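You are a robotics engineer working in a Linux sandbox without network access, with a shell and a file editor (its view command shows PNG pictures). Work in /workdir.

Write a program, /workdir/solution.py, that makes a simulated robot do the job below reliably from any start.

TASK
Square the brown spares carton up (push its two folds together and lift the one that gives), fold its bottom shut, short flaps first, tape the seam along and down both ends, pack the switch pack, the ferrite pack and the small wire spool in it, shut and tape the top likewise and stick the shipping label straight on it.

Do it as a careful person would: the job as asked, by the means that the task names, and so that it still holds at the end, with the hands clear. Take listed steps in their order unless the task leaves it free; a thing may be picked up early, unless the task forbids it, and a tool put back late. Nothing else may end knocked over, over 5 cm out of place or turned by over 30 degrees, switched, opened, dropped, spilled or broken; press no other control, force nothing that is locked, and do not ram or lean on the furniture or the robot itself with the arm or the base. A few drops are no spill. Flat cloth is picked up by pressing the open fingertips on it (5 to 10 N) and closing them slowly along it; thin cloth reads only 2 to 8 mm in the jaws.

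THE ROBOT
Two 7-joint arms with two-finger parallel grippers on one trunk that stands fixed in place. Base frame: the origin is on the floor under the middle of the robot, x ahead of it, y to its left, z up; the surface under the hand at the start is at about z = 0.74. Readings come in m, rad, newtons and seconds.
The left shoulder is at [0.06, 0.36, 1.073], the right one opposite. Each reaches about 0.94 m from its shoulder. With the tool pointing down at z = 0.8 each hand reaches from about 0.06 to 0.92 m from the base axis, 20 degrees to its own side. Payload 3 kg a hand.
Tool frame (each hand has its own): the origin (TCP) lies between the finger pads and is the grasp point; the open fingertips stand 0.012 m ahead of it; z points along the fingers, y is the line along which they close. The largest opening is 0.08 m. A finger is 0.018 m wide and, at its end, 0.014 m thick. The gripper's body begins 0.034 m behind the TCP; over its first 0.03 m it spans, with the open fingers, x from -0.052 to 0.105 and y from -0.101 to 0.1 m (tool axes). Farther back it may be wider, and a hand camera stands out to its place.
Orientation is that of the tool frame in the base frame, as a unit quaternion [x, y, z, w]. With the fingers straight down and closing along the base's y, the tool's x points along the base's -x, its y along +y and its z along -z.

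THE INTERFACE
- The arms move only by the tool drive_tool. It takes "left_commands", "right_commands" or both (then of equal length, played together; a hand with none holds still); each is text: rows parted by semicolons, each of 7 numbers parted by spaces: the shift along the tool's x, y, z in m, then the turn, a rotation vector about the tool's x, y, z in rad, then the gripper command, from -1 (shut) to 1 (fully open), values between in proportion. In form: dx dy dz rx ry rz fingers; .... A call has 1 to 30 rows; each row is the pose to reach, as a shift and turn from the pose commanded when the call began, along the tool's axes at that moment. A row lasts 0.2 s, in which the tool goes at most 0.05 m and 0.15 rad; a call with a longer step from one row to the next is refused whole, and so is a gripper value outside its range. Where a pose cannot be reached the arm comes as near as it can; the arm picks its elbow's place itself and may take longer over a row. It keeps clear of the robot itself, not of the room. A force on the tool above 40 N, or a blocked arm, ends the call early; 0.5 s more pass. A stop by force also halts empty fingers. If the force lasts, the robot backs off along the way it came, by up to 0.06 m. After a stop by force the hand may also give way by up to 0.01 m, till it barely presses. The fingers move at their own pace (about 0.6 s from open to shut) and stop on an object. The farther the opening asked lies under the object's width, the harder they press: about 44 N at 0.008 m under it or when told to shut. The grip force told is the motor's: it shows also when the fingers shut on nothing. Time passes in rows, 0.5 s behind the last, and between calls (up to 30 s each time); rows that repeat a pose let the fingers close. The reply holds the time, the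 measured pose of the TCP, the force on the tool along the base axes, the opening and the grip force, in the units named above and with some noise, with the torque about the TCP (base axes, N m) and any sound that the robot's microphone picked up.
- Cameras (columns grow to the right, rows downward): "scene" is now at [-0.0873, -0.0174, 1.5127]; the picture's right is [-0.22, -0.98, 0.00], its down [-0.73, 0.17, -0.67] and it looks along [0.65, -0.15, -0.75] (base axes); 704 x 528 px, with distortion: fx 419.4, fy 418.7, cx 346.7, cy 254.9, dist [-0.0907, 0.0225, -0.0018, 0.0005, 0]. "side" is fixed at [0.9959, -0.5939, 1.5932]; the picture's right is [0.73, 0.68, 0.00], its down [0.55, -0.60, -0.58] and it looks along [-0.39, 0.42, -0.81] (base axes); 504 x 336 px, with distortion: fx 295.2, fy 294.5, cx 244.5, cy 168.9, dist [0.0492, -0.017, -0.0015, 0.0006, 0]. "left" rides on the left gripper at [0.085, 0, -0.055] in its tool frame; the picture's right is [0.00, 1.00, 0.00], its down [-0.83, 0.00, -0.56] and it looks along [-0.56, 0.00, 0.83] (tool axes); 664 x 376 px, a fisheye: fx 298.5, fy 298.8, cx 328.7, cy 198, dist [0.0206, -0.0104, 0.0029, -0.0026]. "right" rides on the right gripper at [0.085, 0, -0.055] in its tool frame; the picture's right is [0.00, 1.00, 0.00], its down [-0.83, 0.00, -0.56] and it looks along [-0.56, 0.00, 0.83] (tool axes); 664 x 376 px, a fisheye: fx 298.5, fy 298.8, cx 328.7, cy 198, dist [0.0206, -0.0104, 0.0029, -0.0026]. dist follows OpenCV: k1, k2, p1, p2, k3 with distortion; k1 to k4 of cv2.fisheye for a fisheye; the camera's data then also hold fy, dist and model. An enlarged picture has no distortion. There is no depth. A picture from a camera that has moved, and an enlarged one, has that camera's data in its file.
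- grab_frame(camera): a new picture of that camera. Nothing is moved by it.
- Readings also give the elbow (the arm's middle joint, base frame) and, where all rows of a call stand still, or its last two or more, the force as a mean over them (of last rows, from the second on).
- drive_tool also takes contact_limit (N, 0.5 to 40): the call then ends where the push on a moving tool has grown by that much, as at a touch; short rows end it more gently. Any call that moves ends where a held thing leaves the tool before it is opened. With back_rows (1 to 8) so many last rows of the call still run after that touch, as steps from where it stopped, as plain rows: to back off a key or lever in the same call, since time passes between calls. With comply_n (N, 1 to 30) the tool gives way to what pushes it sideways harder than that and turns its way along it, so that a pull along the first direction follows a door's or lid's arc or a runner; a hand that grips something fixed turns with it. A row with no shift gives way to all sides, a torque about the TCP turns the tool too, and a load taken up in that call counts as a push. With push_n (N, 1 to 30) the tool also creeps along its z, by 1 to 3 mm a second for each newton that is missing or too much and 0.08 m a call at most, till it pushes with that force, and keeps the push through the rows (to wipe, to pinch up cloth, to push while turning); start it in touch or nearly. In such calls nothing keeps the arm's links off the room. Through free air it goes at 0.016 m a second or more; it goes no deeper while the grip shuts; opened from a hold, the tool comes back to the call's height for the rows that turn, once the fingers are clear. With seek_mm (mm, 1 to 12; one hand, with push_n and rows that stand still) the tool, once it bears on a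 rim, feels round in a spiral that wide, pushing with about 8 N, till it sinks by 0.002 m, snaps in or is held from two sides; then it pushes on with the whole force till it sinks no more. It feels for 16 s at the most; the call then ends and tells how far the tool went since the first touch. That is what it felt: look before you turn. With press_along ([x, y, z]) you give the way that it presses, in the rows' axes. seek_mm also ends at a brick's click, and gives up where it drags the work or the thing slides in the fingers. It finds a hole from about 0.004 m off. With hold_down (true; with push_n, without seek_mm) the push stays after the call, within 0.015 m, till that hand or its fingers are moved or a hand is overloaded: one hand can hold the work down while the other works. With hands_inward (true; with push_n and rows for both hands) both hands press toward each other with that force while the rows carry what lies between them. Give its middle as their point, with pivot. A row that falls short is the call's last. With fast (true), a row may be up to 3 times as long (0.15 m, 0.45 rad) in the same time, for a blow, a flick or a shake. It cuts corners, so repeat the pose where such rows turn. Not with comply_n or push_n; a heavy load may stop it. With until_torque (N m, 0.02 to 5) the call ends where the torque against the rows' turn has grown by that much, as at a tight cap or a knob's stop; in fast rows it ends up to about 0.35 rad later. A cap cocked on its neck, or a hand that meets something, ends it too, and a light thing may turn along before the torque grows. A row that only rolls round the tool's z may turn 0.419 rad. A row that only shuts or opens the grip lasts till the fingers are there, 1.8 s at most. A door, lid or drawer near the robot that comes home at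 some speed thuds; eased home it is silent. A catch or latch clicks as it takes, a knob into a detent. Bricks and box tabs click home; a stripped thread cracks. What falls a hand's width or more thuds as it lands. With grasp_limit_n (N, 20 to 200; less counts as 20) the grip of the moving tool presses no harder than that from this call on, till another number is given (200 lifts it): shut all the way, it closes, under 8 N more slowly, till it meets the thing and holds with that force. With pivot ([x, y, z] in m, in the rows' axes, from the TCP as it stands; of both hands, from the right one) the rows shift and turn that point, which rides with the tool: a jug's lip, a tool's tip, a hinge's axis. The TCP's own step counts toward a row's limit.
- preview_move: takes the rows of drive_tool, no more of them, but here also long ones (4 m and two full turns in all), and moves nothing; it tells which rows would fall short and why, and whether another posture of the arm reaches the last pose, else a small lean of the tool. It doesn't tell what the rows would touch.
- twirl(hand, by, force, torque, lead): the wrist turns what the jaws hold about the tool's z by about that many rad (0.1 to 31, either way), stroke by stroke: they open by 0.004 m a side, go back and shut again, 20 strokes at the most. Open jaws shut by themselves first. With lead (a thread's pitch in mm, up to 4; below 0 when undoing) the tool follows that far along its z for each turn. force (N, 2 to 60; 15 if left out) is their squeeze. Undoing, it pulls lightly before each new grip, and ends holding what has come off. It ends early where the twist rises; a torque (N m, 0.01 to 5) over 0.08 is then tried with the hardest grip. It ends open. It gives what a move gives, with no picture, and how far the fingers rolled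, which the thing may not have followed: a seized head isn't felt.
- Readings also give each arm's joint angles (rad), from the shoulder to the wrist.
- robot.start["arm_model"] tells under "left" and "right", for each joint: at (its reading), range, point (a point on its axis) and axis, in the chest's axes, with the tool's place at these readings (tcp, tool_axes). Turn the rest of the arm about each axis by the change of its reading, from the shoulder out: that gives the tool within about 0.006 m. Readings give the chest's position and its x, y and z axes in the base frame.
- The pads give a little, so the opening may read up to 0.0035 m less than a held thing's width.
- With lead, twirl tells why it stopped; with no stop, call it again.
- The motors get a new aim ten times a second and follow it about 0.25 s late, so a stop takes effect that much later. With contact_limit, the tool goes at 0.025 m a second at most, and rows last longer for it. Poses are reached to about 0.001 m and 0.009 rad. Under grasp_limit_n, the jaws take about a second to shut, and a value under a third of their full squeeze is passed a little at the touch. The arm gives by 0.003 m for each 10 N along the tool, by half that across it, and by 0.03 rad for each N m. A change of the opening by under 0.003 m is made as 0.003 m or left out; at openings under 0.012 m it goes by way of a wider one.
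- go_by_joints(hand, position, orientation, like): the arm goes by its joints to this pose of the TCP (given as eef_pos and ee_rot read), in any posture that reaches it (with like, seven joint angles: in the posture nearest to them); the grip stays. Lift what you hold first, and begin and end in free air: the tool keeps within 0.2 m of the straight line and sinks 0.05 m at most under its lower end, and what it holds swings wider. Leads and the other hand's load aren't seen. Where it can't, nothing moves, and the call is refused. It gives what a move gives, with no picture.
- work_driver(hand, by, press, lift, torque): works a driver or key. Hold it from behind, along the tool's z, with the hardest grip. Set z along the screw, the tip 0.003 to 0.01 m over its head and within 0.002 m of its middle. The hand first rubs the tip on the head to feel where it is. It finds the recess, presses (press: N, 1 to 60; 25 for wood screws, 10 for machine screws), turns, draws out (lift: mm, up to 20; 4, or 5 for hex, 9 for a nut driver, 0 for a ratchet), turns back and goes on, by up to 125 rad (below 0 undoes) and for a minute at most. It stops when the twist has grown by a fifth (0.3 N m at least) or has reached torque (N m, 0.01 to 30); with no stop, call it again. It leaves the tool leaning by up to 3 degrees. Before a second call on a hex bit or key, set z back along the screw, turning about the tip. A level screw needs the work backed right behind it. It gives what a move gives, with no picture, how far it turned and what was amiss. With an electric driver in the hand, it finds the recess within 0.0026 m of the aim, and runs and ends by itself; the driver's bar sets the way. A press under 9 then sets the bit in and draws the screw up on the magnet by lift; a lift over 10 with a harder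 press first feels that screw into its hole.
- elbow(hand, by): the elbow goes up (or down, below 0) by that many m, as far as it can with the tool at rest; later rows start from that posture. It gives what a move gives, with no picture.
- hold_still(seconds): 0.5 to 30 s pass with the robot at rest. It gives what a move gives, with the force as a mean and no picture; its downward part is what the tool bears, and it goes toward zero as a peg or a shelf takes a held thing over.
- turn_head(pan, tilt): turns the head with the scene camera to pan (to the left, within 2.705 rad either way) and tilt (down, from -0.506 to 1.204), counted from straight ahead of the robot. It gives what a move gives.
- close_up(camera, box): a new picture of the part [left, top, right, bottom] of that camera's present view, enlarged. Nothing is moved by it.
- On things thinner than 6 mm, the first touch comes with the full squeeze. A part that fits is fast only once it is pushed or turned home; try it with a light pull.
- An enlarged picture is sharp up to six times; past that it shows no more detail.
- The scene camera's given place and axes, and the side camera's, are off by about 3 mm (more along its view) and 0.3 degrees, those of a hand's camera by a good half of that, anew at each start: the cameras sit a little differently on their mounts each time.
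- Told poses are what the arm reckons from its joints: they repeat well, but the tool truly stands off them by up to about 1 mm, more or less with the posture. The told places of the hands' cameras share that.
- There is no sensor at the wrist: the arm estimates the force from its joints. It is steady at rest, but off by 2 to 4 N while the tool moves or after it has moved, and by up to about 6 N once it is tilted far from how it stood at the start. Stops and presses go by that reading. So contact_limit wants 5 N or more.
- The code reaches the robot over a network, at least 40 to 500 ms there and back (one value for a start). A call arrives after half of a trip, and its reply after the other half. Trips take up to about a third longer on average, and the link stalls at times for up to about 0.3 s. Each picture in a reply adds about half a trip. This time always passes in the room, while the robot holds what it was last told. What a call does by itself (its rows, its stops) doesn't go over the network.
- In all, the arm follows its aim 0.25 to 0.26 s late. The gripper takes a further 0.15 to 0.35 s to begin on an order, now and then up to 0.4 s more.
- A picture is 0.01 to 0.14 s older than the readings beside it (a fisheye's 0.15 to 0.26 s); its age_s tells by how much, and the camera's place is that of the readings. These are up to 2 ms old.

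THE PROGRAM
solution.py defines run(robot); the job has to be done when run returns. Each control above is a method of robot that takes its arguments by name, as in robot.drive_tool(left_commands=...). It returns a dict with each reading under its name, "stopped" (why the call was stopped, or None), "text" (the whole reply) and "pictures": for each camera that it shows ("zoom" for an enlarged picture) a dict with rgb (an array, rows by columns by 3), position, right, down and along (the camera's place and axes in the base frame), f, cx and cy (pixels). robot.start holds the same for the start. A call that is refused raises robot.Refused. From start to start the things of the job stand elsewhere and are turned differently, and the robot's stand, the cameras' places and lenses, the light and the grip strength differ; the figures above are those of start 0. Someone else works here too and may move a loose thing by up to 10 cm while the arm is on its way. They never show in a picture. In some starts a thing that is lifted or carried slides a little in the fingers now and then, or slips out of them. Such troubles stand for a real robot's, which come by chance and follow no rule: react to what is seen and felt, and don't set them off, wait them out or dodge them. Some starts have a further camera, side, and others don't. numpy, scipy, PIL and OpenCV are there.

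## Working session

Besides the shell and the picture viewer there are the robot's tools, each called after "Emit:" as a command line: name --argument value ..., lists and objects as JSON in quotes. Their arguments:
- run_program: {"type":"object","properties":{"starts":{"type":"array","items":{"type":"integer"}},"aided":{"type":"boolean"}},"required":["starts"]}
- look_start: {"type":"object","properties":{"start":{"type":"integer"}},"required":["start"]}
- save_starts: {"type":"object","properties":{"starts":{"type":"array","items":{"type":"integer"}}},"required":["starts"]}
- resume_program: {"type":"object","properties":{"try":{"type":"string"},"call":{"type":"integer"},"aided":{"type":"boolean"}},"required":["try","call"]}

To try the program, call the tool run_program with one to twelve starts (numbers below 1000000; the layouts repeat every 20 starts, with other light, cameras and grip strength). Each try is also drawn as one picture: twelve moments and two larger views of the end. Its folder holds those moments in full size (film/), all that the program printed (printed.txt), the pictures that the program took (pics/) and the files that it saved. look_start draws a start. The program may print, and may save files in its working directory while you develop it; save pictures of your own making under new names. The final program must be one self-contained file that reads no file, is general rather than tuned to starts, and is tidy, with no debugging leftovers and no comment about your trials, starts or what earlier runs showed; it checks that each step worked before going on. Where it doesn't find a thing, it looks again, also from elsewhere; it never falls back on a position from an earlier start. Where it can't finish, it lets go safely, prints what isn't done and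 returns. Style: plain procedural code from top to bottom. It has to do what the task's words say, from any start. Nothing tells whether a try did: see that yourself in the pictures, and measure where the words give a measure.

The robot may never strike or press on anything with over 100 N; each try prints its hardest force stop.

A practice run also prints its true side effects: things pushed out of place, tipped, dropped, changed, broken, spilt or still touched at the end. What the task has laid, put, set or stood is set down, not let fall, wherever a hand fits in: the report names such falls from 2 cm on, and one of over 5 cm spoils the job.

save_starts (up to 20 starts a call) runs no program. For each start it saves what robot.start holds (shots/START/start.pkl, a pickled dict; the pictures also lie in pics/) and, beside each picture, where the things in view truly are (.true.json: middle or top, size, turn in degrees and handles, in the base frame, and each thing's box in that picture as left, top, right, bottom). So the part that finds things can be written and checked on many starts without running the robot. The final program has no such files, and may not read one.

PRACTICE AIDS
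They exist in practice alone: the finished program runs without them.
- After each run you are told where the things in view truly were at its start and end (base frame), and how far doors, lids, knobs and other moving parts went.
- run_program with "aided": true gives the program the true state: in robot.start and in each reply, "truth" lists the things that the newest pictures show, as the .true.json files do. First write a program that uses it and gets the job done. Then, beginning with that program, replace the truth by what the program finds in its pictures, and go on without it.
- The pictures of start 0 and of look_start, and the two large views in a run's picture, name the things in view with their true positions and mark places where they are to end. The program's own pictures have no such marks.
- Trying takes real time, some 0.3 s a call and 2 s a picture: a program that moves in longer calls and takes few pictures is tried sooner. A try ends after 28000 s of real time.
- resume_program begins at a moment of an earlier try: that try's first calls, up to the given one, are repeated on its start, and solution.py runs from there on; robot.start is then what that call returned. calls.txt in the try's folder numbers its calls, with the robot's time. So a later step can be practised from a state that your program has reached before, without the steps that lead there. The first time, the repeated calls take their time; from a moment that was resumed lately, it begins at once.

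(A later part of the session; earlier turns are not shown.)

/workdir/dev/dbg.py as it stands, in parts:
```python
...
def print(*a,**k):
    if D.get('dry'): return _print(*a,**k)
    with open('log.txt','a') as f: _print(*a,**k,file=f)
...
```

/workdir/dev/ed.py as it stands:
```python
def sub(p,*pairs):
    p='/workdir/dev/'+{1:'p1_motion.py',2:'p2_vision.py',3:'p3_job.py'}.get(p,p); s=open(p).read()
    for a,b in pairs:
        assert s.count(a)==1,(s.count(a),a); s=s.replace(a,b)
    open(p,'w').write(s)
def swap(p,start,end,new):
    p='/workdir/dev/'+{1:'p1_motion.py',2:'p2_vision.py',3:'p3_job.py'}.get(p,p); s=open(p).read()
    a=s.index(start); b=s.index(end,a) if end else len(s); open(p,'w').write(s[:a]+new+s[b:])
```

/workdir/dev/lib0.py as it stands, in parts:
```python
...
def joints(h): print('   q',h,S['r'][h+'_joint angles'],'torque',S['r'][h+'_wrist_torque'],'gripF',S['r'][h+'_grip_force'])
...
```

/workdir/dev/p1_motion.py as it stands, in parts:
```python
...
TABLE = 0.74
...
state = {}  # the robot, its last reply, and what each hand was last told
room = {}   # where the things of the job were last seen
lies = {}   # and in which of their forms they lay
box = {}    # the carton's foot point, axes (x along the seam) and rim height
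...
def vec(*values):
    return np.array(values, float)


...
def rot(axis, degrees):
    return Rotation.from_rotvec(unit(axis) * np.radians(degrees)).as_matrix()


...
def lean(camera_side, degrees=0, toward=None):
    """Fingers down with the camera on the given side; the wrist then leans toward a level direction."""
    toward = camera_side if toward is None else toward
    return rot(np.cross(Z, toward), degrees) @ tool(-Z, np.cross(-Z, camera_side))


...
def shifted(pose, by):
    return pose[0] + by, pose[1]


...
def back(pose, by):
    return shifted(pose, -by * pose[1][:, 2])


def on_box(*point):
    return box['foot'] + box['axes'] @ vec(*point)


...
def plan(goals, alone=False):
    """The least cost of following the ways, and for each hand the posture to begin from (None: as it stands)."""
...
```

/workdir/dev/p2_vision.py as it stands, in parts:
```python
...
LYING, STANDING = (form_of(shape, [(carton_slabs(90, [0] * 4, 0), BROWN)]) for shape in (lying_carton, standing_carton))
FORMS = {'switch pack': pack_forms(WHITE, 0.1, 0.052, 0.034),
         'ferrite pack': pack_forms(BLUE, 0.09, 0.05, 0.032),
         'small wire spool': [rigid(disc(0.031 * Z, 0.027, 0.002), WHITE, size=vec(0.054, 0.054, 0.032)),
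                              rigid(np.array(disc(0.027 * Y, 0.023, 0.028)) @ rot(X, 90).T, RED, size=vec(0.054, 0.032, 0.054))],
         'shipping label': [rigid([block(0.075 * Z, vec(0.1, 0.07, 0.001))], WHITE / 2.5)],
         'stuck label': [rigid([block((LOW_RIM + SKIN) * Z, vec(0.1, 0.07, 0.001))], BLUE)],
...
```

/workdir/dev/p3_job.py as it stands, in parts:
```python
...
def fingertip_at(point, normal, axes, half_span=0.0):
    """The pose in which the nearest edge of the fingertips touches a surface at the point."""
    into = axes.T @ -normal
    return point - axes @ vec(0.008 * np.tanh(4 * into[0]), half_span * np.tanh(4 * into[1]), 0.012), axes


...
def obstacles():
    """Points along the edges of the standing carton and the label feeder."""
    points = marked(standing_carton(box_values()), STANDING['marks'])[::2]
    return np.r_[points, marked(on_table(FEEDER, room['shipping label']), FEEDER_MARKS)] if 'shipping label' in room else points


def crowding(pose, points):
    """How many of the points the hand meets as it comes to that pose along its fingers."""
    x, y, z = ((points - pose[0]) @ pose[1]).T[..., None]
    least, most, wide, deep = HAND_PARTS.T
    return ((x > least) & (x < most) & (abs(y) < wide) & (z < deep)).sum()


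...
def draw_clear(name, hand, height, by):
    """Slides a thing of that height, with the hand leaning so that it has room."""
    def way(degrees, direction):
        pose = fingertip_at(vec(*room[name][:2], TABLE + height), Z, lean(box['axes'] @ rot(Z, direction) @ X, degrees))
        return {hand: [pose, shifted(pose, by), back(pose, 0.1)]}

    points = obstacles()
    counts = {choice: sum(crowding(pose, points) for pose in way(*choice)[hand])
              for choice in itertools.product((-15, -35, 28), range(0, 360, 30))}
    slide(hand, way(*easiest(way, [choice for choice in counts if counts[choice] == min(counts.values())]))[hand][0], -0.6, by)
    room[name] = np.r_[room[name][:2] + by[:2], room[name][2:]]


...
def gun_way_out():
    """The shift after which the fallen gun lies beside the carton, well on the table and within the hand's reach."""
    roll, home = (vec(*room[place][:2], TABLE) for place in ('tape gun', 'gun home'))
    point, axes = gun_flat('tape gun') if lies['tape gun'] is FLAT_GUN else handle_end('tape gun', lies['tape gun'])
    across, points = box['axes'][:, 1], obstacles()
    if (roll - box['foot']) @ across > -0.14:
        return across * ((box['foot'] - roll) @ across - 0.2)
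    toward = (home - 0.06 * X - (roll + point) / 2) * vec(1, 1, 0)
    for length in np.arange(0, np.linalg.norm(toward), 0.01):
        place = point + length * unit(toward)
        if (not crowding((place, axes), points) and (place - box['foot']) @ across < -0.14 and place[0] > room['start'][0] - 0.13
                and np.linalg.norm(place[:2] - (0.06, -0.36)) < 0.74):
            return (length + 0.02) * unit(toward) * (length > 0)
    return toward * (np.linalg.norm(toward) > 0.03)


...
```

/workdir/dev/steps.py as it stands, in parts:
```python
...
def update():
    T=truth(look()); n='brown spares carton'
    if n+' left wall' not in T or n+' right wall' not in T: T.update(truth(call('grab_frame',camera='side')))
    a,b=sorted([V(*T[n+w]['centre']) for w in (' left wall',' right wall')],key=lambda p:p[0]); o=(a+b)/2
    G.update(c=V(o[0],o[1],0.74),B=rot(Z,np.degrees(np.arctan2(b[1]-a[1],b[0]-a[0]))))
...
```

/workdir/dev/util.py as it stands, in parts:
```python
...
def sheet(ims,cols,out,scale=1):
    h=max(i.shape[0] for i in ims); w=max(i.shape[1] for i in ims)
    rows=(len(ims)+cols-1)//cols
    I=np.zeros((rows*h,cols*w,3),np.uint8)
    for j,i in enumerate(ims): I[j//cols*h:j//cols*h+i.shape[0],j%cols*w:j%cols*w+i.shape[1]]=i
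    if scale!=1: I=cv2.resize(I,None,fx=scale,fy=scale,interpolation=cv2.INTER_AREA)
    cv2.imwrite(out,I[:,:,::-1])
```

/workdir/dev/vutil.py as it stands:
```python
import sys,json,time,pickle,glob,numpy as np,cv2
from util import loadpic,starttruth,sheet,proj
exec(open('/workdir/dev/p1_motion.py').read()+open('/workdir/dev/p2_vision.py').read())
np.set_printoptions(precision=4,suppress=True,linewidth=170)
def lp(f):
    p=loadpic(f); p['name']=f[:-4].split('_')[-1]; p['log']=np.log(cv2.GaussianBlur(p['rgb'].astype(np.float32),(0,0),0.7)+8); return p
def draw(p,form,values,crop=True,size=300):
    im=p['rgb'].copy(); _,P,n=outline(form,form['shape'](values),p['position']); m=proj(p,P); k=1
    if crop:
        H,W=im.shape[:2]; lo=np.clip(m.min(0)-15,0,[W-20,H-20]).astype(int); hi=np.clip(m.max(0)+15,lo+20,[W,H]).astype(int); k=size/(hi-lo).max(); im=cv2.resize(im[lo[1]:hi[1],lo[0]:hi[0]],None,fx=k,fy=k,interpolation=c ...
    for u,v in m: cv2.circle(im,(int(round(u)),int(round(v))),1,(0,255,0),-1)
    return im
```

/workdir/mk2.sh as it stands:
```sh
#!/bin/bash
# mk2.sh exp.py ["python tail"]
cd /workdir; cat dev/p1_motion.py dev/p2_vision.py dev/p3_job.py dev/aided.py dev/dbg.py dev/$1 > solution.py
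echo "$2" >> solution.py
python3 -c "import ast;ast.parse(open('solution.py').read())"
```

```bash
cd /workdir; cat runs/104_start218/log.txt | cut -c1-220
```

```text
   >>#134 ['heard: thud']
== let_go  #135 t=283
  see#148 standing/0 lrs q0.96 (0.531 -0.264) 16 88 88 88 48 48 ERR 0.1 -2.5 -0.7 -0.2 0.1 -0.6 0.8 1.3 [s0:0.76]
== recover_gun  #148 t=307
  see#153 tape gun/3 s q0.56 (0.910 -0.160) -103 6  [t3:0.55 t2:0.39]
  see#155 tape gun/3 s q0.68 (0.910 -0.163) -113 -0  [t3:0.63 t3:0.61]
  see#159 tape gun/3 sr q0.55 (0.909 -0.159) -105 5  [t3:0.48 t0:0.28]
  see#165 tape gun/3 sr q0.68 (0.910 -0.159) -112 0  [t3:0.64 t3:0.63]
== draw_clear tape gun #165 t=359
  plan? draw_clear 102.00 
  plan? draw_clear 141.74 
  plan? draw_clear 107.82 
  plan? draw_clear 102.34 
  plan? draw_clear 105.08 
  plan? draw_clear 101.99 
  plan? draw_clear 104.68 
  plan? draw_clear 101.73 
  plan? draw_clear 101.70 
  plan? draw_clear 105.67 
  plan? draw_clear 102.18 
  plan? draw_clear 102.22 
  plan? draw_clear 4.97 
  plan? draw_clear 109.24 
  plan? draw_clear 102.31 
  plan? draw_clear 101.87 
  plan? draw_clear 102.96 
  plan? draw_clear 101.51 
  plan? draw_clear 101.59 
  plan? draw_clear 104.56 
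  plan? draw_clear 104.82 
  plan? draw_clear 104.05 
  plan? draw_clear 106.71 
  plan? draw_clear 4.44 
  plan? draw_clear 101.65 
  plan? draw_clear 122.57 
  plan? draw_clear 105.99 
  plan? draw_clear 102.87 
  plan? draw_clear 102.70 
  plan? draw_clear 104.35 
  plan? draw_clear 103.13 
  plan? draw_clear 108.70 
  plan? draw_clear 104.37 
  plan? draw_clear 103.03 
  plan? draw_clear 102.31 
  plan? draw_clear 101.56 
  plan slide 4.29 {'r': array([ 0.4 , -0.95, -0.47,  2.73, -0.74,  0.8 , -2.52])}
   >>#172 ['right hand out of reach, approached as far as the arm can: row 29 (row 29: the arm is stretched; short by 0.003 m and 0.0 rad)']
  slide:848 < draw_clear:862 < recover_gun:1269 < run:1798
#173 TROUBLE a move ended early (out of reach) t=394 L [0.3997 0.5985 1.1509] [ 0.2 -0.1  0.9] w0.0800 R [ 0.9559 -0.3171  0.8334] [0.  2.  4.7] w0.0161 ([0.552, -0.343, 0.861], 14.0, 90) fb=46 ft=1 rb=87 rt=-1
== let_go  #173 t=394
  see#186 standing/0 lrs q0.96 (0.533 -0.271) 14 90 88 87 47 46 ERR -0.4 -1.2 -0.4 -0.1 1.9 0.5 1.0 0.6 [s0:0.96]
== recover_gun  #186 t=418
  see#191 tape gun/3 s q0.75 (0.914 -0.163) -109 -0  [t3:0.73 t1:0.39]
  see#193 tape gun/3 s q0.73 (0.913 -0.162) -108 -0  [t3:0.60 t1:0.37]
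== draw_clear tape gun #193 t=435
  plan? draw_clear 102.19 
  plan? draw_clear 141.46 
  plan? draw_clear 105.46 
  plan? draw_clear 102.46 
  plan? draw_clear 102.77 
  plan? draw_clear 102.70 
  plan? draw_clear 102.50 
  plan? draw_clear 102.48 
  plan? draw_clear 101.86 
  plan? draw_clear 102.30 
  plan? draw_clear 106.07 
  plan? draw_clear 102.33 
  plan? draw_clear 5.03 
  plan? draw_clear 127.37 
  plan? draw_clear 102.47 
  plan? draw_clear 102.71 
  plan? draw_clear 103.32 
  plan? draw_clear 102.59 
  plan? draw_clear 101.86 
  plan? draw_clear 102.13 
  plan? draw_clear 102.20 
  plan? draw_clear 102.73 
  plan? draw_clear 103.05 
  plan? draw_clear 3.65 
  plan? draw_clear 101.62 
  plan? draw_clear 114.09 
  plan? draw_clear 109.74 
  plan? draw_clear 102.51 
  plan? draw_clear 103.12 
  plan? draw_clear 81.11 
  plan? draw_clear 72.31 
  plan? draw_clear 108.07 
  plan? draw_clear 103.48 
  plan? draw_clear 104.07 
  plan? draw_clear 101.95 
  plan? draw_clear 102.00 
  plan slide 3.58 {'r': array([ 0.42, -0.95, -0.47,  2.72, -0.78,  0.83, -2.44])}
   >>#201 ['right hand out of reach, approached as far as the arm can: row 2 (row 2: the arm is stretched; short by 0.006 m and 0.0 rad)']
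  slide:848 < draw_clear:862 < recover_gun:1269 < run:1798
#202 TROUBLE a move ended early (out of reach) t=468 L [0.3998 0.6005 1.1496] [ 0.2 -0.6  1.1] w0.0800 R [ 0.9546 -0.3387  0.8266] [1.2 1.4 4. ] w0.0156 ([0.552, -0.352, 0.861], 11.0, 90) fb=45 ft=1 rb=86
== let_go  #202 t=468
   >>#203 ['the right forearm leant on something, up to 22 N']
  see#215 standing/0 lrs q0.96 (0.538 -0.280) 11 90 88 88 46 46 ERR 0.5 -1.5 -0.5 -0.1 1.8 1.1 1.3 0.4 [s0:0.96]
== recover_gun  #215 t=492
  see#220 tape gun/3 s q0.70 (0.916 -0.162) -106 5  [t3:0.69 t2:0.44]
  see#222 tape gun/3 s q0.71 (0.912 -0.159) -114 -0  [t3:0.61 t2:0.40]
== draw_clear tape gun #222 t=510
  plan? draw_clear 102.08 
  plan? draw_clear 134.07 
  plan? draw_clear 108.62 
  plan? draw_clear 102.55 
  plan? draw_clear 102.20 
  plan? draw_clear 102.64 
  plan? draw_clear 101.32 
  plan? draw_clear 102.82 
  plan? draw_clear 101.98 
  plan? draw_clear 101.91 
  plan? draw_clear 103.05 
  plan? draw_clear 104.61 
  plan? draw_clear 1.47 
  plan? draw_clear 117.15 
  plan? draw_clear 108.90 
  plan? draw_clear 102.08 
  plan? draw_clear 102.81 
  plan? draw_clear 105.81 
  plan? draw_clear 101.91 
  plan? draw_clear 102.73 
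  plan? draw_clear 102.20 
  plan? draw_clear 103.25 
  plan? draw_clear 103.33 
  plan? draw_clear 1.78 
  plan? draw_clear 101.60 
  plan? draw_clear 114.06 
  plan? draw_clear 114.94 
  plan? draw_clear 103.32 
  plan? draw_clear 103.89 
  plan? draw_clear 41.10 
  plan? draw_clear 74.95 
  plan? draw_clear 102.26 
  plan? draw_clear 102.51 
  plan? draw_clear 102.66 
  plan? draw_clear 101.53 
  plan? draw_clear 101.61 
  plan slide 1.49 {'r': array([ 0.03, -0.86, -0.22,  2.75,  0.05,  0.66, -3.52])}
#231 drawn t=548 L [0.4    0.5998 1.1499] [2.3 1.1 1. ] w0.0800 R [ 0.9563 -0.4058  0.8339] [ 1.9 -0.1  3.3] w0.0159 ([0.552, -0.354, 0.861], 11.0, 90) fb=45 ft=1 rb=86
  see#235 tape gun/3 s q0.69 (0.942 -0.224) -106 1  [t3:0.64 t3:0.62]
  see#237 tape gun/3 s q0.66 (0.935 -0.221) -108 -0  [t3:0.63 t3:0.57]
  see#241 tape gun/3 sr q0.58 (0.937 -0.224) -106 0  [t3:0.45 t0:0.28]
  see#247 tape gun/3 sr q0.54 (0.936 -0.224) -103 3  [t3:0.54 t2:0.32]
  see#252 tape gun/3 r q0.51 (0.930 -0.218) -110 -1 ERR -4.8 -1.8 -2.5 -0.8 [t2:0.24 t0:0.11]
  see#257 tape gun/3 r q0.25 (0.908 -0.158) -126 -1  [t0:0.15 t0:0.10]
  find:678 < recover_gun:1265 < run:1798
#261 TROUBLE the tape gun was not found t=653 L [0.4    0.5998 1.1498] [1.1 0.1 1.9] w0.0800 R [ 0.3999 -0.6     1.1498] [1.8 0.4 0. ] w0.0800 GUN None
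== let_go  #261 t=653
  see#274 standing/0 lrs q0.96 (0.538 -0.280) 10 90 88 87 47 46 ERR 0.3 -1.3 -0.6 0.0 1.5 1.0 1.4 0.3 [s0:0.96]
== recover_gun  #274 t=673
  see#279 tape gun/3 s q0.67 (0.942 -0.224) -107 0  [t3:0.63 t3:0.61]
  see#281 tape gun/3 s q0.65 (0.941 -0.227) -104 3  [t3:0.64 t3:0.60]
  see#285 tape gun/3 sr q0.56 (0.937 -0.224) -109 -1  [t3:0.55 t3:0.49]
  see#291 tape gun/3 sr q0.53 (0.936 -0.219) -104 2  [t3:0.53 t1:0.29]
  see#296 tape gun/3 r q0.53 (0.935 -0.219) -108 -1 ERR 0.1 -3.2 -0.8 -0.6 [t2:0.26 t0:0.13]
  see#301 tape gun/3 r q0.68 (0.935 -0.220) -108 -1  [t0:0.21 t2:0.30]
== draw_clear tape gun #301 t=764
  plan? draw_clear 103.37 
  plan? draw_clear 130.33 
  plan? draw_clear 102.55 
  plan? draw_clear 103.18 
  plan? draw_clear 102.80 
  plan? draw_clear 106.45 
  plan? draw_clear 102.14 
  plan? draw_clear 104.54 
  plan? draw_clear 102.07 
  plan? draw_clear 102.70 
  plan? draw_clear 101.88 
  plan? draw_clear 101.81 
  plan? draw_clear 173.61 
  plan? draw_clear 117.60 
  plan? draw_clear 103.18 
  plan? draw_clear 105.59 
  plan? draw_clear 101.78 
  plan? draw_clear 102.29 
  plan? draw_clear 101.29 
  plan? draw_clear 102.80 
  plan? draw_clear 103.36 
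  plan? draw_clear 103.06 
  plan? draw_clear 102.83 
  plan? draw_clear 77.71 
  plan? draw_clear 102.31 
  plan? draw_clear 118.76 
  plan? draw_clear 107.35 
  plan? draw_clear 103.00 
  plan? draw_clear 104.59 
  plan? draw_clear 103.19 
  plan? draw_clear 102.64 
  plan? draw_clear 103.79 
  plan? draw_clear 102.27 
  plan? draw_clear 104.84 
  plan? draw_clear 101.49 
  plan? draw_clear 101.27 
  plan slide 28.61 {'r': array([ 0.41, -0.94, -0.46,  2.71, -0.8 ,  0.85, -2.37])}
   >>#308 ['right hand out of reach, approached as far as the arm can: row 22 (row 22: the arm is stretched; short by 0.003 m and 0.0 rad)']
  slide:848 < draw_clear:862 < recover_gun:1269 < run:1798
#309 TROUBLE a move ended early (out of reach) t=793 L [0.4002 0.5997 1.1501] [1.7 0.9 1.5] w0.0800 R [ 0.9558 -0.3436  0.8432] [2.4 0.  1.1] w0.0163 ([0.552, -0.354, 0.861], 11.0, 90) fb=45 ft=1 rb=86 rt=-1 rw=90
== let_go  #309 t=793
#319 gun end t=812 L [0.3999 0.6006 1.15  ] [1.2 0.9 0.6] w0.0800 R [ 0.3994 -0.5997  1.1502] [ 1.8 -0.5  2.6] w0.0323 GUN None
```

```bash
cd /workdir/dev; ls ../runs/104_start218/pics | grep png | tr '\n' ' '; cat > t63.py <<'EOF'
from t60 import *
fs=sorted(glob.glob('/workdir/runs/104_start218/pics/*_right.png')); sc=sorted(glob.glob('/workdir/runs/104_start218/pics/*_scene.png'))
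sheet([lp(f)['rgb'] for f in (fs[0],fs[2],fs[-1])]+[lp(sc[2])['rgb'][60:436]],2,'/workdir/pics/b.png',0.9)
EOF
python3 t63.py
```

```text
165_scene.png 180_left.png 181_right.png 182_scene.png 187_scene.png 189_scene.png 192_scene.png 193_right.png 199_scene.png 200_right.png 209_scene.png 221_left.png 222_right.png 223_scene.png 228_scene.png 230_scene.png 240_scene.png 251_left.png 252_right.png 253_scene.png 258_scene.png 260_scene.png 270_scene.png 274_scene.png 276_scene.png 279_scene.png 280_right.png 285_scene.png 286_right.png 291_right.png 297_right.png 301_scene.png 312_left.png 313_right.png 314_scene.png 319_scene.png 321_scene.png 324_scene.png 325_right.png 330_scene.png 331_right.png 336_right.png 342_right.png 350_scene.png 360_scene.png 
```

View /workdir/pics/b.png

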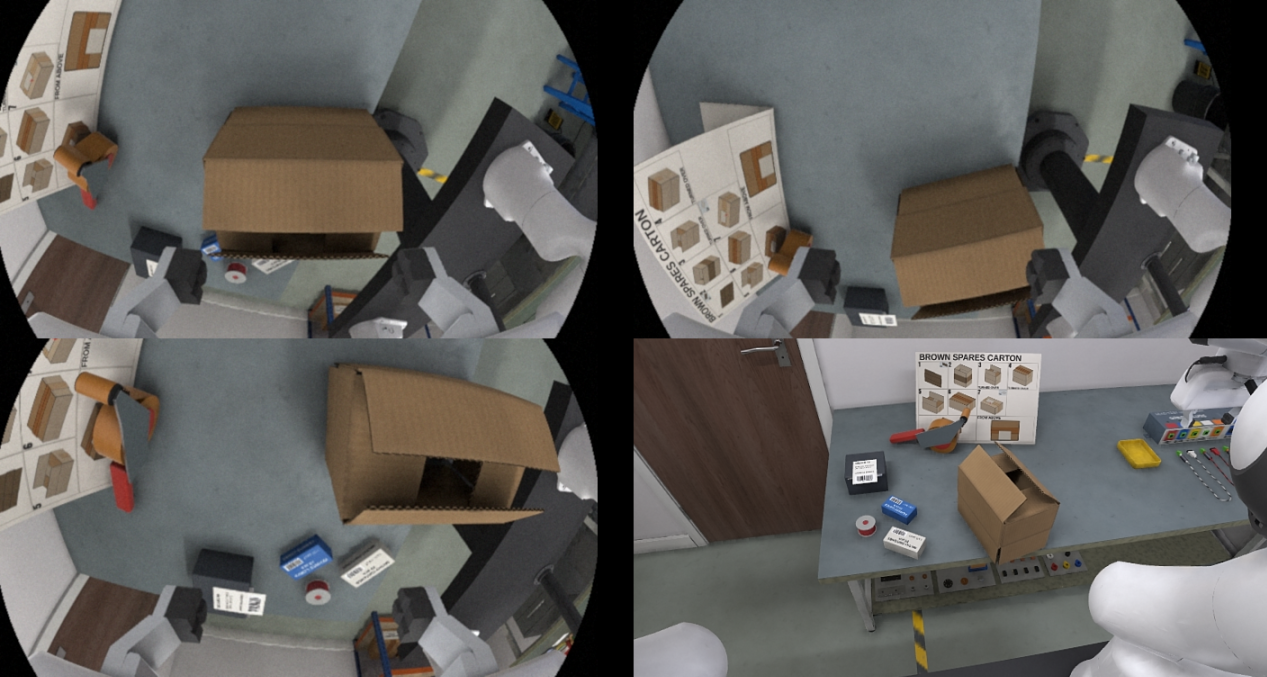

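```bash
cd /workdir; python3 - <<'EOF'
import sys; sys.path.insert(0,'dev')
from ed import *
sub(3,("""    if (roll - box['foot']) @ across > -0.14:
        return across * ((box['foot'] - roll) @ across - 0.2)
""","""    if (roll - box['foot']) @ across > -0.14:
        return on_box(min(0.22, (roll - box['foot']) @ box['axes'][:, 0]), -0.2, 0) - roll
"""))
EOF
./mk2.sh x65r.py "RESUME=('098_start218',132); DROP=(END+0.012,0.0,-3,0)"
```

```text
(no output)
```

Emit:
resume_program --try "098_start218" --call 132 --aided true

```text
start 218: the program ran to its end; ended at 524 s after 87 calls; force stops 0; side effects: none; picture: runs/105_start218/film.png
truly, at the start (base frame, m): brown spares carton middle [0.586, -0.245, 0.742], turned -105.0 degrees; switch pack middle [0.503, 0.005, 0.757], turned 58.0 degrees; brown spares carton inside top [0.548, -0.234, 0.818], turned -105.0 degrees; ferrite pack middle [0.626, 0.011, 0.756], turned 49.0 degrees; small wire spool middle [0.578, 0.107, 0.756], turned 95.0 degrees; shipping label middle [0.742, 0.1, 0.815], turned -90.0 degrees; brown spares carton back wall middle [0.548, -0.389, 0.751], turned to 178.0 degrees (shut 90.0, open 0.0); brown spares carton back bottom flap middle [0.467, -0.368, 0.751], turned to 0.0 degrees (shut 90.0, open 0.0); brown spares carton left wall middle [0.595, -0.211, 0.748], turned to 2.0 degrees (shut 90.0, open 0.0); brown spares carton back top flap middle [0.629, -0.411, 0.751], turned to 0.0 degrees (shut 90.0, open 0.0); brown spares carton front bottom flap middle [0.505, -0.223, 0.742], turned to 0.0 degrees (shut 90.0, open 0.0); brown spares carton front top flap middle [0.667, -0.266, 0.742], turned to 0.0 degrees (shut 90.0, open 0.0); label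 feeder middle [0.775, 0.1, 0.777], turned -90.0 degrees; brown spares carton left bottom flap middle [0.518, -0.19, 0.748], turned to 0.0 degrees (shut 90.0, open 0.0); brown spares carton left top flap middle [0.672, -0.231, 0.748], turned to 0.0 degrees (shut 90.0, open 0.0)
truly, at the end (base frame, m): brown spares carton middle [0.551, -0.337, 0.861], turned 17.0 degrees; switch pack middle [0.503, 0.005, 0.757], turned 58.0 degrees; ferrite pack middle [0.626, 0.011, 0.756], turned 49.0 degrees; small wire spool middle [0.578, 0.107, 0.756], turned 95.0 degrees; shipping label middle [0.742, 0.1, 0.815], turned -90.0 degrees; brown spares carton front bottom flap middle [0.543, -0.31, 0.933], turned to 47.1 degrees (shut 90.0, open 0.0); brown spares carton left bottom flap middle [0.461, -0.285, 0.904], turned to 88.2 degrees (shut 90.0, open 0.0); brown spares carton left wall middle [0.424, -0.295, 0.861], turned to 88.3 degrees (shut 90.0, open 0.0)
truly, parts that move: brown spares carton back wall turns from 90 (shut) to 0 (open) degrees: 178 at the start, 91.7 to 178 on the way, 91.7 at the end; brown spares carton back bottom flap turns from 90 (shut) to 0 (open) degrees: 0 at the start, 0 to 90.3 on the way, 47 at the end; brown spares carton left wall turns from 90 (shut) to 0 (open) degrees: 2 at the start, 2 to 88.3 on the way, 88.3 at the end; brown spares carton back top flap turns from 90 (shut) to 0 (open) degrees: 0 at the start, 0 to 1.6 on the way, 1.3 at the end; brown spares carton front bottom flap turns from 90 (shut) to 0 (open) degrees: 0 at the start, 0 to 90.3 on the way, 47.1 at the end; brown spares carton front top flap turns from 90 (shut) to 0 (open) degrees: 0 at the start, -0.2 to 2.2 on the way, -0.1 at the end; brown spares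 carton left bottom flap turns from 90 (shut) to 0 (open) degrees: 0 at the start, 0 to 90 on the way, 88.2 at the end; brown spares carton left top flap turns from 90 (shut) to 0 (open) degrees: 0 at the start, -1.3 to 0 on the way, -1.3 at the end
RECOVERED 1
```

```bash
cd /workdir; grep -v 'plan?' runs/105_start218/log.txt | cut -c1-170
```

```text
   >>#134 ['heard: thud']
== let_go  #135 t=283
  see#148 standing/0 lrs q0.95 (0.532 -0.265) 17 88 88 87 48 48 ERR 0.8 -2.0 -0.4 -0.2 -0.1 -0.7 0.8 1.2 [s0:0.76]
== recover_gun  #148 t=307
  see#153 tape gun/0 s q0.85 (0.816 -0.104) -134 0  [t0:0.85 t2:0.57]
== draw_clear tape gun #153 t=317
  plan slide 1.20 {'r': array([ 1.63,  0.93, -2.31,  2.27,  0.85,  1.76,  0.92])}
#162 drawn t=356 L [0.3997 0.6001 1.1497] [-0.7  1.   1.5] w0.0800 R [ 0.8021 -0.3895  0.8126] [1.1 5.7 8.8] w0.0161 ([0.551, -0.337, 0.861], 17.0, 90) bb=47 bt=1 bw=92 f
  see#166 tape gun/0 s q0.58 (0.804 -0.396) -133 0  [t0:0.56 t1:0.32]
  see#168 tape gun/0 s q0.67 (0.794 -0.391) -134 0  [t0:0.67 t0:0.66]
  see#172 tape gun/0 sr q0.59 (0.796 -0.389) -134 0  [t0:0.58 t0:0.58]
  see#178 tape gun/0 sr q0.63 (0.796 -0.389) -134 0 ERR 2.1 -3.4 0.9 0.0 [t0:0.63 t0:0.62]
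== draw_clear tape gun #178 t=405
  plan slide 0.44 {'r': array([ 1.63,  0.93, -2.31,  2.27,  0.85,  1.76,  0.92])}
#186 drawn t=442 L [0.3998 0.6001 1.1497] [0.7 0.1 0.1] w0.0800 R [ 0.7587 -0.4536  0.8124] [2.2 2.9 9. ] w0.0156 ([0.551, -0.337, 0.861], 17.0, 90) bb=47 bt=1 bw=92 fb=4
  see#190 tape gun/0 s q0.73 (0.752 -0.459) -133 0  [t0:0.73 t0:0.72]
  see#192 tape gun/0 s q0.73 (0.761 -0.463) -133 0  [t0:0.73 t0:0.72]
== carry_gun_home  #192 t=459
  plan take_gun 1.87 {'r': array([ 1.56,  1.15, -2.22,  2.23,  0.75,  1.75,  1.41])}
  see#196 tape gun/0 r q0.89 (0.757 -0.458) -135 0 ERR 2.0 -4.5 0.5 0.0 [t1:0.44 t2:0.24]
  see#198 tape gun/0 r q0.87 (0.756 -0.458) -135 0 ERR 1.1 -4.6 0.4 0.0 [t1:0.40 t3:0.17]
== put_gun_back  #203 t=494
  see#209 tape gun/0 r q0.93 (0.711 -0.634) 5 0 ERR 1.5 1.3 0.5 0.0 [t1:0.47 t3:0.31]
== let_go  #209 t=503
#219 gun end t=523 L [0.3998 0.6    1.1497] [1.  1.1 0.8] w0.0800 R [ 0.3998 -0.5998  1.1498] [ 2.9  0.1 -0.5] w0.0600 GUN None
```

```bash
cd /workdir; ./mk2.sh x65r.py "RESUME=('098_start218',132); DROP=(0.15,0.06,0,-0.07)"
```

```text
(no output)
```

Emit:
resume_program --try "098_start218" --call 132 --aided true

```text
start 218: the program ran to its end; ended at 531 s after 107 calls; force stops 0; side effects: none; picture: runs/106_start218/film.png
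truly, at the start (base frame, m): brown spares carton middle [0.586, -0.245, 0.742], turned -105.0 degrees; switch pack middle [0.503, 0.005, 0.757], turned 58.0 degrees; brown spares carton inside top [0.548, -0.234, 0.818], turned -105.0 degrees; ferrite pack middle [0.626, 0.011, 0.756], turned 49.0 degrees; small wire spool middle [0.578, 0.107, 0.756], turned 95.0 degrees; shipping label middle [0.742, 0.1, 0.815], turned -90.0 degrees; brown spares carton back wall middle [0.548, -0.389, 0.751], turned to 178.0 degrees (shut 90.0, open 0.0); brown spares carton back bottom flap middle [0.467, -0.368, 0.751], turned to 0.0 degrees (shut 90.0, open 0.0); brown spares carton left wall middle [0.595, -0.211, 0.748], turned to 2.0 degrees (shut 90.0, open 0.0); brown spares carton back top flap middle [0.629, -0.411, 0.751], turned to 0.0 degrees (shut 90.0, open 0.0); brown spares carton front bottom flap middle [0.505, -0.223, 0.742], turned to 0.0 degrees (shut 90.0, open 0.0); brown spares carton front top flap middle [0.667, -0.266, 0.742], turned to 0.0 degrees (shut 90.0, open 0.0); label feeder middle [0.775, 0.1, 0.777], turned -90.0 degrees; brown spares carton left bottom flap middle [0.518, -0.19, 0.748], turned to 0.0 degrees (shut 90.0, open 0.0); brown spares carton left top flap middle [0.672, -0.231, 0.748], turned to 0.0 degrees (shut 90.0, open 0.0)
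truly, at the end (base frame, m): brown spares carton middle [0.55, -0.338, 0.861], turned 17.0 degrees; switch pack middle [0.503, 0.005, 0.757], turned 58.0 degrees; ferrite pack middle [0.626, 0.011, 0.756], turned 49.0 degrees; small wire spool middle [0.578, 0.107, 0.756], turned 95.0 degrees; shipping label middle [0.742, 0.1, 0.815], turned -90.0 degrees; brown spares carton front bottom flap middle [0.542, -0.311, 0.933], turned to 47.3 degrees (shut 90.0, open 0.0); brown spares carton left bottom flap middle [0.461, -0.286, 0.904], turned to 88.5 degrees (shut 90.0, open 0.0); brown spares carton left wall middle [0.424, -0.296, 0.861], turned to 87.9 degrees (shut 90.0, open 0.0)
truly, parts that move: brown spares carton back wall turns from 90 (shut) to 0 (open) degrees: 178 at the start, 92.1 to 178 on the way, 92.1 at the end; brown spares carton back bottom flap turns from 90 (shut) to 0 (open) degrees: 0 at the start, 0 to 90.3 on the way, 47.2 at the end; brown spares carton left wall turns from 90 (shut) to 0 (open) degrees: 2 at the start, 2 to 87.9 on the way, 87.9 at the end; brown spares carton back top flap turns from 90 (shut) to 0 (open) degrees: 0 at the start, 0 to 1.4 on the way, 1.4 at the end; brown spares carton front bottom flap turns from 90 (shut) to 0 (open) degrees: 0 at the start, 0 to 90.3 on the way, 47.3 at the end; brown spares carton front top flap turns from 90 (shut) to 0 (open) degrees: 0 at the start, -0.2 to 2.2 on the way, -0.2 at the end; brown spares carton left bottom flap turns from 90 (shut) to 0 (open) degrees: 0 at the start, 0 to 90 on the way, 88.5 at the end; brown spares carton left top flap turns from 90 (shut) to 0 (open) degrees: 0 at the start, -1.3 to 0 on the way, -1.3 at the end
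TROUBLE a move ended early (out of reach) #158
TROUBLE a move ended early (out of reach) #180
TROUBLE a move ended early (out of reach) #204
TROUBLE a move ended early (out of reach) #228
```

```bash
cd /workdir; grep -v 'plan?' runs/106_start218/log.txt | cut -c1-170
```

```text
   >>#134 ['heard: thud']
== let_go  #135 t=284
  see#148 standing/0 lrs q0.91 (0.531 -0.266) 16 88 88 87 48 49 ERR 1.2 -2.2 -0.8 -0.1 -0.3 -1.1 0.7 1.3 [s0:0.76]
== recover_gun  #148 t=307
  see#153 tape gun/0 s q0.77 (0.812 -0.171) -136 0  [t0:0.75 t0:0.73]
  see#155 tape gun/0 s q0.73 (0.812 -0.171) -136 0  [t0:0.71 t0:0.54]
== draw_clear tape gun #155 t=325
  plan slide 104.93 {'r': array([-1.85,  1.32,  2.07,  2.15, -0.46,  1.69,  1.84])}
   >>#158 ['right hand out of reach, approached as far as the arm can: row 11 (row 11: the arm is stretched; short by 0.015 m and 0.0 rad)']
  bring:396 < slide:844 < draw_clear:862 < recover_gun:1269 < run:1798
#159 TROUBLE a move ended early (out of reach) t=344 L [0.3997 0.6008 1.1494] [0.6 0.4 0.1] w0.0800 R [ 0.8212 -0.2643  1.0182] [ 0.2 -0.1  0.7] w0.0161 ([0.55, -0.338, 0
== let_go  #159 t=344
   >>#162 ['right hand out of reach, approached as far as the arm can: row 2 (row 2: the arm is stretched; short by 0.015 m and 0.0 rad)']
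  see#172 standing/0 lrs q0.89 (0.531 -0.266) 16 88 88 87 48 48 ERR 1.1 -2.2 -0.9 -0.0 -0.4 -1.0 1.0 1.1 [s0:0.89]
== recover_gun  #172 t=366
  see#177 tape gun/0 s q0.73 (0.812 -0.171) -136 0  [t0:0.73 t2:0.54]
  see#179 tape gun/0 s q0.71 (0.812 -0.171) -136 0  [t0:0.71 t2:0.53]
== draw_clear tape gun #179 t=384
  plan slide 73.17 {'r': None}
   >>#180 ['right hand out of reach, approached as far as the arm can: row 14 (row 14: the arm is stretched; short by 0.021 m and 0.052 rad)']
  bring:396 < slide:844 < draw_clear:862 < recover_gun:1269 < run:1798
#181 TROUBLE a move ended early (out of reach) t=396 L [0.4006 0.5997 1.1499] [0.1 1.7 1.3] w0.0800 R [ 0.8191 -0.2729  1.0162] [ 0.   0.  -0.1] w0.0154 ([0.55, -0.338, 0
== let_go  #181 t=396
   >>#184 ['right hand out of reach, approached as far as the arm can: row 2 (row 2: the arm is stretched; short by 0.015 m and 0.0 rad)']
  see#194 standing/0 lrs q0.91 (0.531 -0.266) 16 88 88 87 48 48 ERR 1.3 -2.2 -0.8 -0.2 -0.1 -1.6 0.5 0.9 [s0:0.90]
== recover_gun  #194 t=420
  see#199 tape gun/0 s q0.72 (0.811 -0.168) -136 0  [t0:0.70 t2:0.54]
  see#201 tape gun/0 s q0.71 (0.812 -0.171) -136 0  [t0:0.71 t2:0.53]
== draw_clear tape gun #201 t=438
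  plan slide 104.55 {'r': array([-1.85,  1.32,  2.07,  2.15, -0.46,  1.69,  1.84])}
   >>#204 ['right hand out of reach, approached as far as the arm can: row 11 (row 11: the arm is stretched; short by 0.015 m and 0.0 rad)']
  bring:396 < slide:844 < draw_clear:862 < recover_gun:1269 < run:1798
#205 TROUBLE a move ended early (out of reach) t=456 L [0.4003 0.6004 1.1494] [ 1.7 -0.6  0.6] w0.0800 R [ 0.8211 -0.2659  1.0182] [ 1.  -0.2 -0.2] w0.0159 ([0.55, -0.338
== let_go  #205 t=456
   >>#208 ['right hand out of reach, approached as far as the arm can: row 2 (row 2: the arm is stretched; short by 0.015 m and 0.0 rad)']
  see#218 standing/0 lrs q0.90 (0.532 -0.266) 16 88 88 87 48 48 ERR 1.4 -2.5 -0.8 -0.1 -0.3 -1.1 0.4 0.7 [s0:0.90]
== recover_gun  #218 t=480
  see#223 tape gun/0 s q0.73 (0.812 -0.171) -136 0  [t0:0.72 t0:0.62]
  see#225 tape gun/0 s q0.73 (0.812 -0.171) -136 0  [t0:0.73 t0:0.51]
== draw_clear tape gun #225 t=497
  plan slide 103.62 {'r': array([-0.03, -0.32, -0.33,  2.16,  0.39,  1.65,  0.93])}
   >>#228 ['right hand out of reach, approached as far as the arm can: row 11 (row 11: the arm is stretched; short by 0.016 m and 0.0 rad)']
  bring:396 < slide:844 < draw_clear:862 < recover_gun:1269 < run:1798
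#229 TROUBLE a move ended early (out of reach) t=513 L [0.3999 0.6003 1.1503] [-0.3  0.3  1.4] w0.0800 R [ 0.8209 -0.2673  1.0183] [ 1.9 -0.3  0.2] w0.0163 ([0.55, -0.338
== let_go  #229 t=513
   >>#232 ['right hand out of reach, approached as far as the arm can: row 2 (row 2: the arm is stretched; short by 0.015 m and 0.0 rad)']
#239 gun end t=530 L [0.3999 0.6001 1.1501] [0.7 0.9 1.1] w0.0800 R [ 0.3998 -0.5996  1.1501] [ 1.4  0.8 -0.7] w0.0323 GUN None
```

```bash
cd /workdir; grep -A40 'draw_clear tape gun #155' runs/106_start218/log.txt | grep 'plan?' | awk '{printf "%s ",$3}'; cd dev; cat > t64.py <<'EOF'
import numpy as np,pickle,sys,time
src=''.join(open('/workdir/dev/'+f).read() for f in ('p1_motion.py','p2_vision.py','p3_job.py')); exec(src)
LIMITS=[[-2.86234, 2.86234], [-1.72788, 1.72788], [-2.86234, 2.86234], [0.10472, 3.03687], [-2.86234, 2.86234], [-0.57596, 3.12414], [-3.64774, 2.07694]]
def load(run,n):
    f=open('/workdir/runs/%s/states2.pkl'%run,'rb'); st={}
    try:
        while 1: k,v=pickle.load(f); st[k]=v
    except EOFError: pass
    a,b,c,l=pickle.loads(st[n]); state.update(a); room.update(b); box.update(c)
    for k,(nm,i) in l.items(): lies[k]=LYING if nm=='lying' else STANDING if nm=='standing' else FORMS[nm][i]
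    for line in open('/workdir/runs/%s/joints.txt'%run):
        k,_,t,qa,qb=eval(line)
        if k==n: state['reply']={'left_joint angles':qa,'right_joint angles':qb}
if __name__=='__main__':
  for run,n,place,height in (('106_start218',155,(0.812,-0.171,-136,0),0.058),('106_start218',155,(0.717,-0.356,-143,0),0.108),('106_start218',155,(0.91,-0.16,-108,0),0.108)):
    load(run,n); room['tape gun']=vec(*place); by=gun_way_out(); points=obstacles(); print('\n',place,by)
    for degrees in (-15,-35,28):
        row=[]
        for direction in range(0,360,30):
            pose=fingertip_at(vec(*room['tape gun'][:2], TABLE + height), Z, lean(box['axes'] @ rot(Z, direction) @ X, degrees))
            c=sum(crowding(p,points) for p in (pose,shifted(pose,by),back(pose,0.1)))
            row.append('%d:%.0f/%.0f'%(c,plan({'right':[pose,shifted(pose,by),back(pose,0.1)]})[0],plan({'right':[back(pose,0.16),pose,shifted(pose,by)]})[0]))
        print(degrees,' '.join(row))
EOF
OMP_NUM_THREADS=1 python3 t64.py
```

```text
4.96 4.82 1.17 0.54 102.18 106.66 102.55 105.74 35.61 2.36 3.92 4.28 5.10 4.97 2.37 0.50 4.97 4.79 1.17 0.54 102.47 108.29 102.54 107.22 36.35 2.36 3.93 4.28 5.10 
 (0.812, -0.171, -136, 0) [-0.01348533 -0.22561705  0.        ]
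-15 0:5/5 0:5/4 0:1/1 0:1/1 0:102/104 0:107/102 0:103/103 0:106/102 0:36/102 0:2/2 0:4/4 0:4/4
-35 0:5/5 0:5/5 0:2/2 0:0/105 0:102/102 0:106/104 0:102/102 0:103/103 0:105/136 0:4/6 0:5/5 0:5/5
28 0:102/103 0:136/134 0:110/150 0:3/4 7:5/5 0:5/5 8:5/5 0:4/4 0:2/2 0:1/10 0:104/107 0:104/102

 (0.717, -0.356, -143, 0) [ 0.01725877 -0.05931383  0.        ]
-15 0:1/1 29:0/0 7:0/0 0:0/0 0:0/0 0:0/0 0:0/0 20:0/0 23:0/0 0:0/0 0:1/1 0:1/1
-35 29:2/2 29:1/1 0:0/0 0:0/0 0:1/102 0:107/102 0:101/102 6:1/102 38:1/1 22:2/2 40:3/3 14:4/4
28 0:10/103 14:0/31 35:1/1 4:2/2 78:2/2 33:3/3 23:1/1 32:0/0 0:0/0 0:0/0 0:0/10 0:10/102

 (0.91, -0.16, -108, 0) [-0.11148533 -0.23661705  0.        ]
-15 0:103/106 0:114/116 0:104/105 0:107/103 0:102/112 0:104/103 0:105/105 0:102/103 0:109/103 0:110/103 0:259/102 0:103/103
-35 0:5/5 0:6/2 0:215/105 0:116/102 0:103/106 0:102/102 0:102/106 0:103/108 0:141/140 0:104/104 0:107/60 0:5/5
28 0:103/103 0:144/129 0:106/154 0:239/104 0:104/105 0:4/3 0:2/2 0:4/2 0:214/106 0:106/133 0:102/102 0:102/103
```

```bash
cd /workdir; python3 - <<'EOF'
import sys; sys.path.insert(0,'dev')
from ed import *
sub(3,("        return {hand: [pose, shifted(pose, by), back(pose, 0.1)]}\n","        return {hand: [back(pose, 0.16), pose, shifted(pose, by)]}\n"),
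 ("if counts[choice] == min(counts.values())]))[hand][0], -0.6, by)","if counts[choice] == min(counts.values())]))[hand][1], -0.6, by)"))
EOF
./mk2.sh x65r.py "RESUME=('098_start218',132); DROP=(0.15,0.06,0,-0.07)"
```

```text
(no output)
```

Emit:
resume_program --try "098_start218" --call 132 --aided true

```text
start 218: the program ran to its end; ended at 786 s after 189 calls; force stops 0; side effects: none; picture: runs/107_start218/film.png
truly, at the start (base frame, m): brown spares carton middle [0.586, -0.245, 0.742], turned -105.0 degrees; switch pack middle [0.503, 0.005, 0.757], turned 58.0 degrees; brown spares carton inside top [0.548, -0.234, 0.818], turned -105.0 degrees; ferrite pack middle [0.626, 0.011, 0.756], turned 49.0 degrees; small wire spool middle [0.578, 0.107, 0.756], turned 95.0 degrees; shipping label middle [0.742, 0.1, 0.815], turned -90.0 degrees; brown spares carton back wall middle [0.548, -0.389, 0.751], turned to 178.0 degrees (shut 90.0, open 0.0); brown spares carton back bottom flap middle [0.467, -0.368, 0.751], turned to 0.0 degrees (shut 90.0, open 0.0); brown spares carton left wall middle [0.595, -0.211, 0.748], turned to 2.0 degrees (shut 90.0, open 0.0); brown spares carton back top flap middle [0.629, -0.411, 0.751], turned to 0.0 degrees (shut 90.0, open 0.0); brown spares carton front bottom flap middle [0.505, -0.223, 0.742], turned to 0.0 degrees (shut 90.0, open 0.0); brown spares carton front top flap middle [0.667, -0.266, 0.742], turned to 0.0 degrees (shut 90.0, open 0.0); label feeder middle [0.775, 0.1, 0.777], turned -90.0 degrees; brown spares carton left bottom flap middle [0.518, -0.19, 0.748], turned to 0.0 degrees (shut 90.0, open 0.0); brown spares carton left top flap middle [0.672, -0.231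, 0.748], turned to 0.0 degrees (shut 90.0, open 0.0)
truly, at the end (base frame, m): brown spares carton middle [0.55, -0.339, 0.861], turned 16.0 degrees; switch pack middle [0.503, 0.005, 0.757], turned 58.0 degrees; ferrite pack middle [0.626, 0.011, 0.756], turned 49.0 degrees; small wire spool middle [0.578, 0.107, 0.756], turned 95.0 degrees; shipping label middle [0.742, 0.1, 0.815], turned -90.0 degrees; brown spares carton front bottom flap middle [0.542, -0.312, 0.933], turned to 47.3 degrees (shut 90.0, open 0.0); brown spares carton left bottom flap middle [0.461, -0.286, 0.904], turned to 88.5 degrees (shut 90.0, open 0.0); brown spares carton left wall middle [0.424, -0.295, 0.861], turned to 87.9 degrees (shut 90.0, open 0.0)
truly, parts that move: brown spares carton back wall turns from 90 (shut) to 0 (open) degrees: 178 at the start, 92.1 to 178 on the way, 92.1 at the end; brown spares carton back bottom flap turns from 90 (shut) to 0 (open) degrees: 0 at the start, 0 to 90.3 on the way, 47.2 at the end; brown spares carton left wall turns from 90 (shut) to 0 (open) degrees: 2 at the start, 2 to 87.9 on the way, 87.9 at the end; brown spares carton back top flap turns from 90 (shut) to 0 (open) degrees: 0 at the start, 0 to 1.4 on the way, 1.4 at the end; brown spares carton front bottom flap turns from 90 (shut) to 0 (open) degrees: 0 at the start, 0 to 90.3 on the way, 47.3 at the end; brown spares carton front top flap turns from 90 (shut) to 0 (open) degrees: 0 at the start, -0.4 to 2.2 on the way, -0.4 at the end; brown spares carton left bottom flap turns from 90 (shut) to 0 (open) degrees: 0 at the start, 0 to 90 on the way, 88.5 at the end; brown spares carton left top flap turns from 90 (shut) to 0 (open) degrees: 0 at the start, -1.3 to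 0 on the way, -1.3 at the end
TROUBLE the tape gun was not found #178
TROUBLE the tape gun was not found #222
TROUBLE the tape gun was not found #266
TROUBLE the tape gun was not found #310
```

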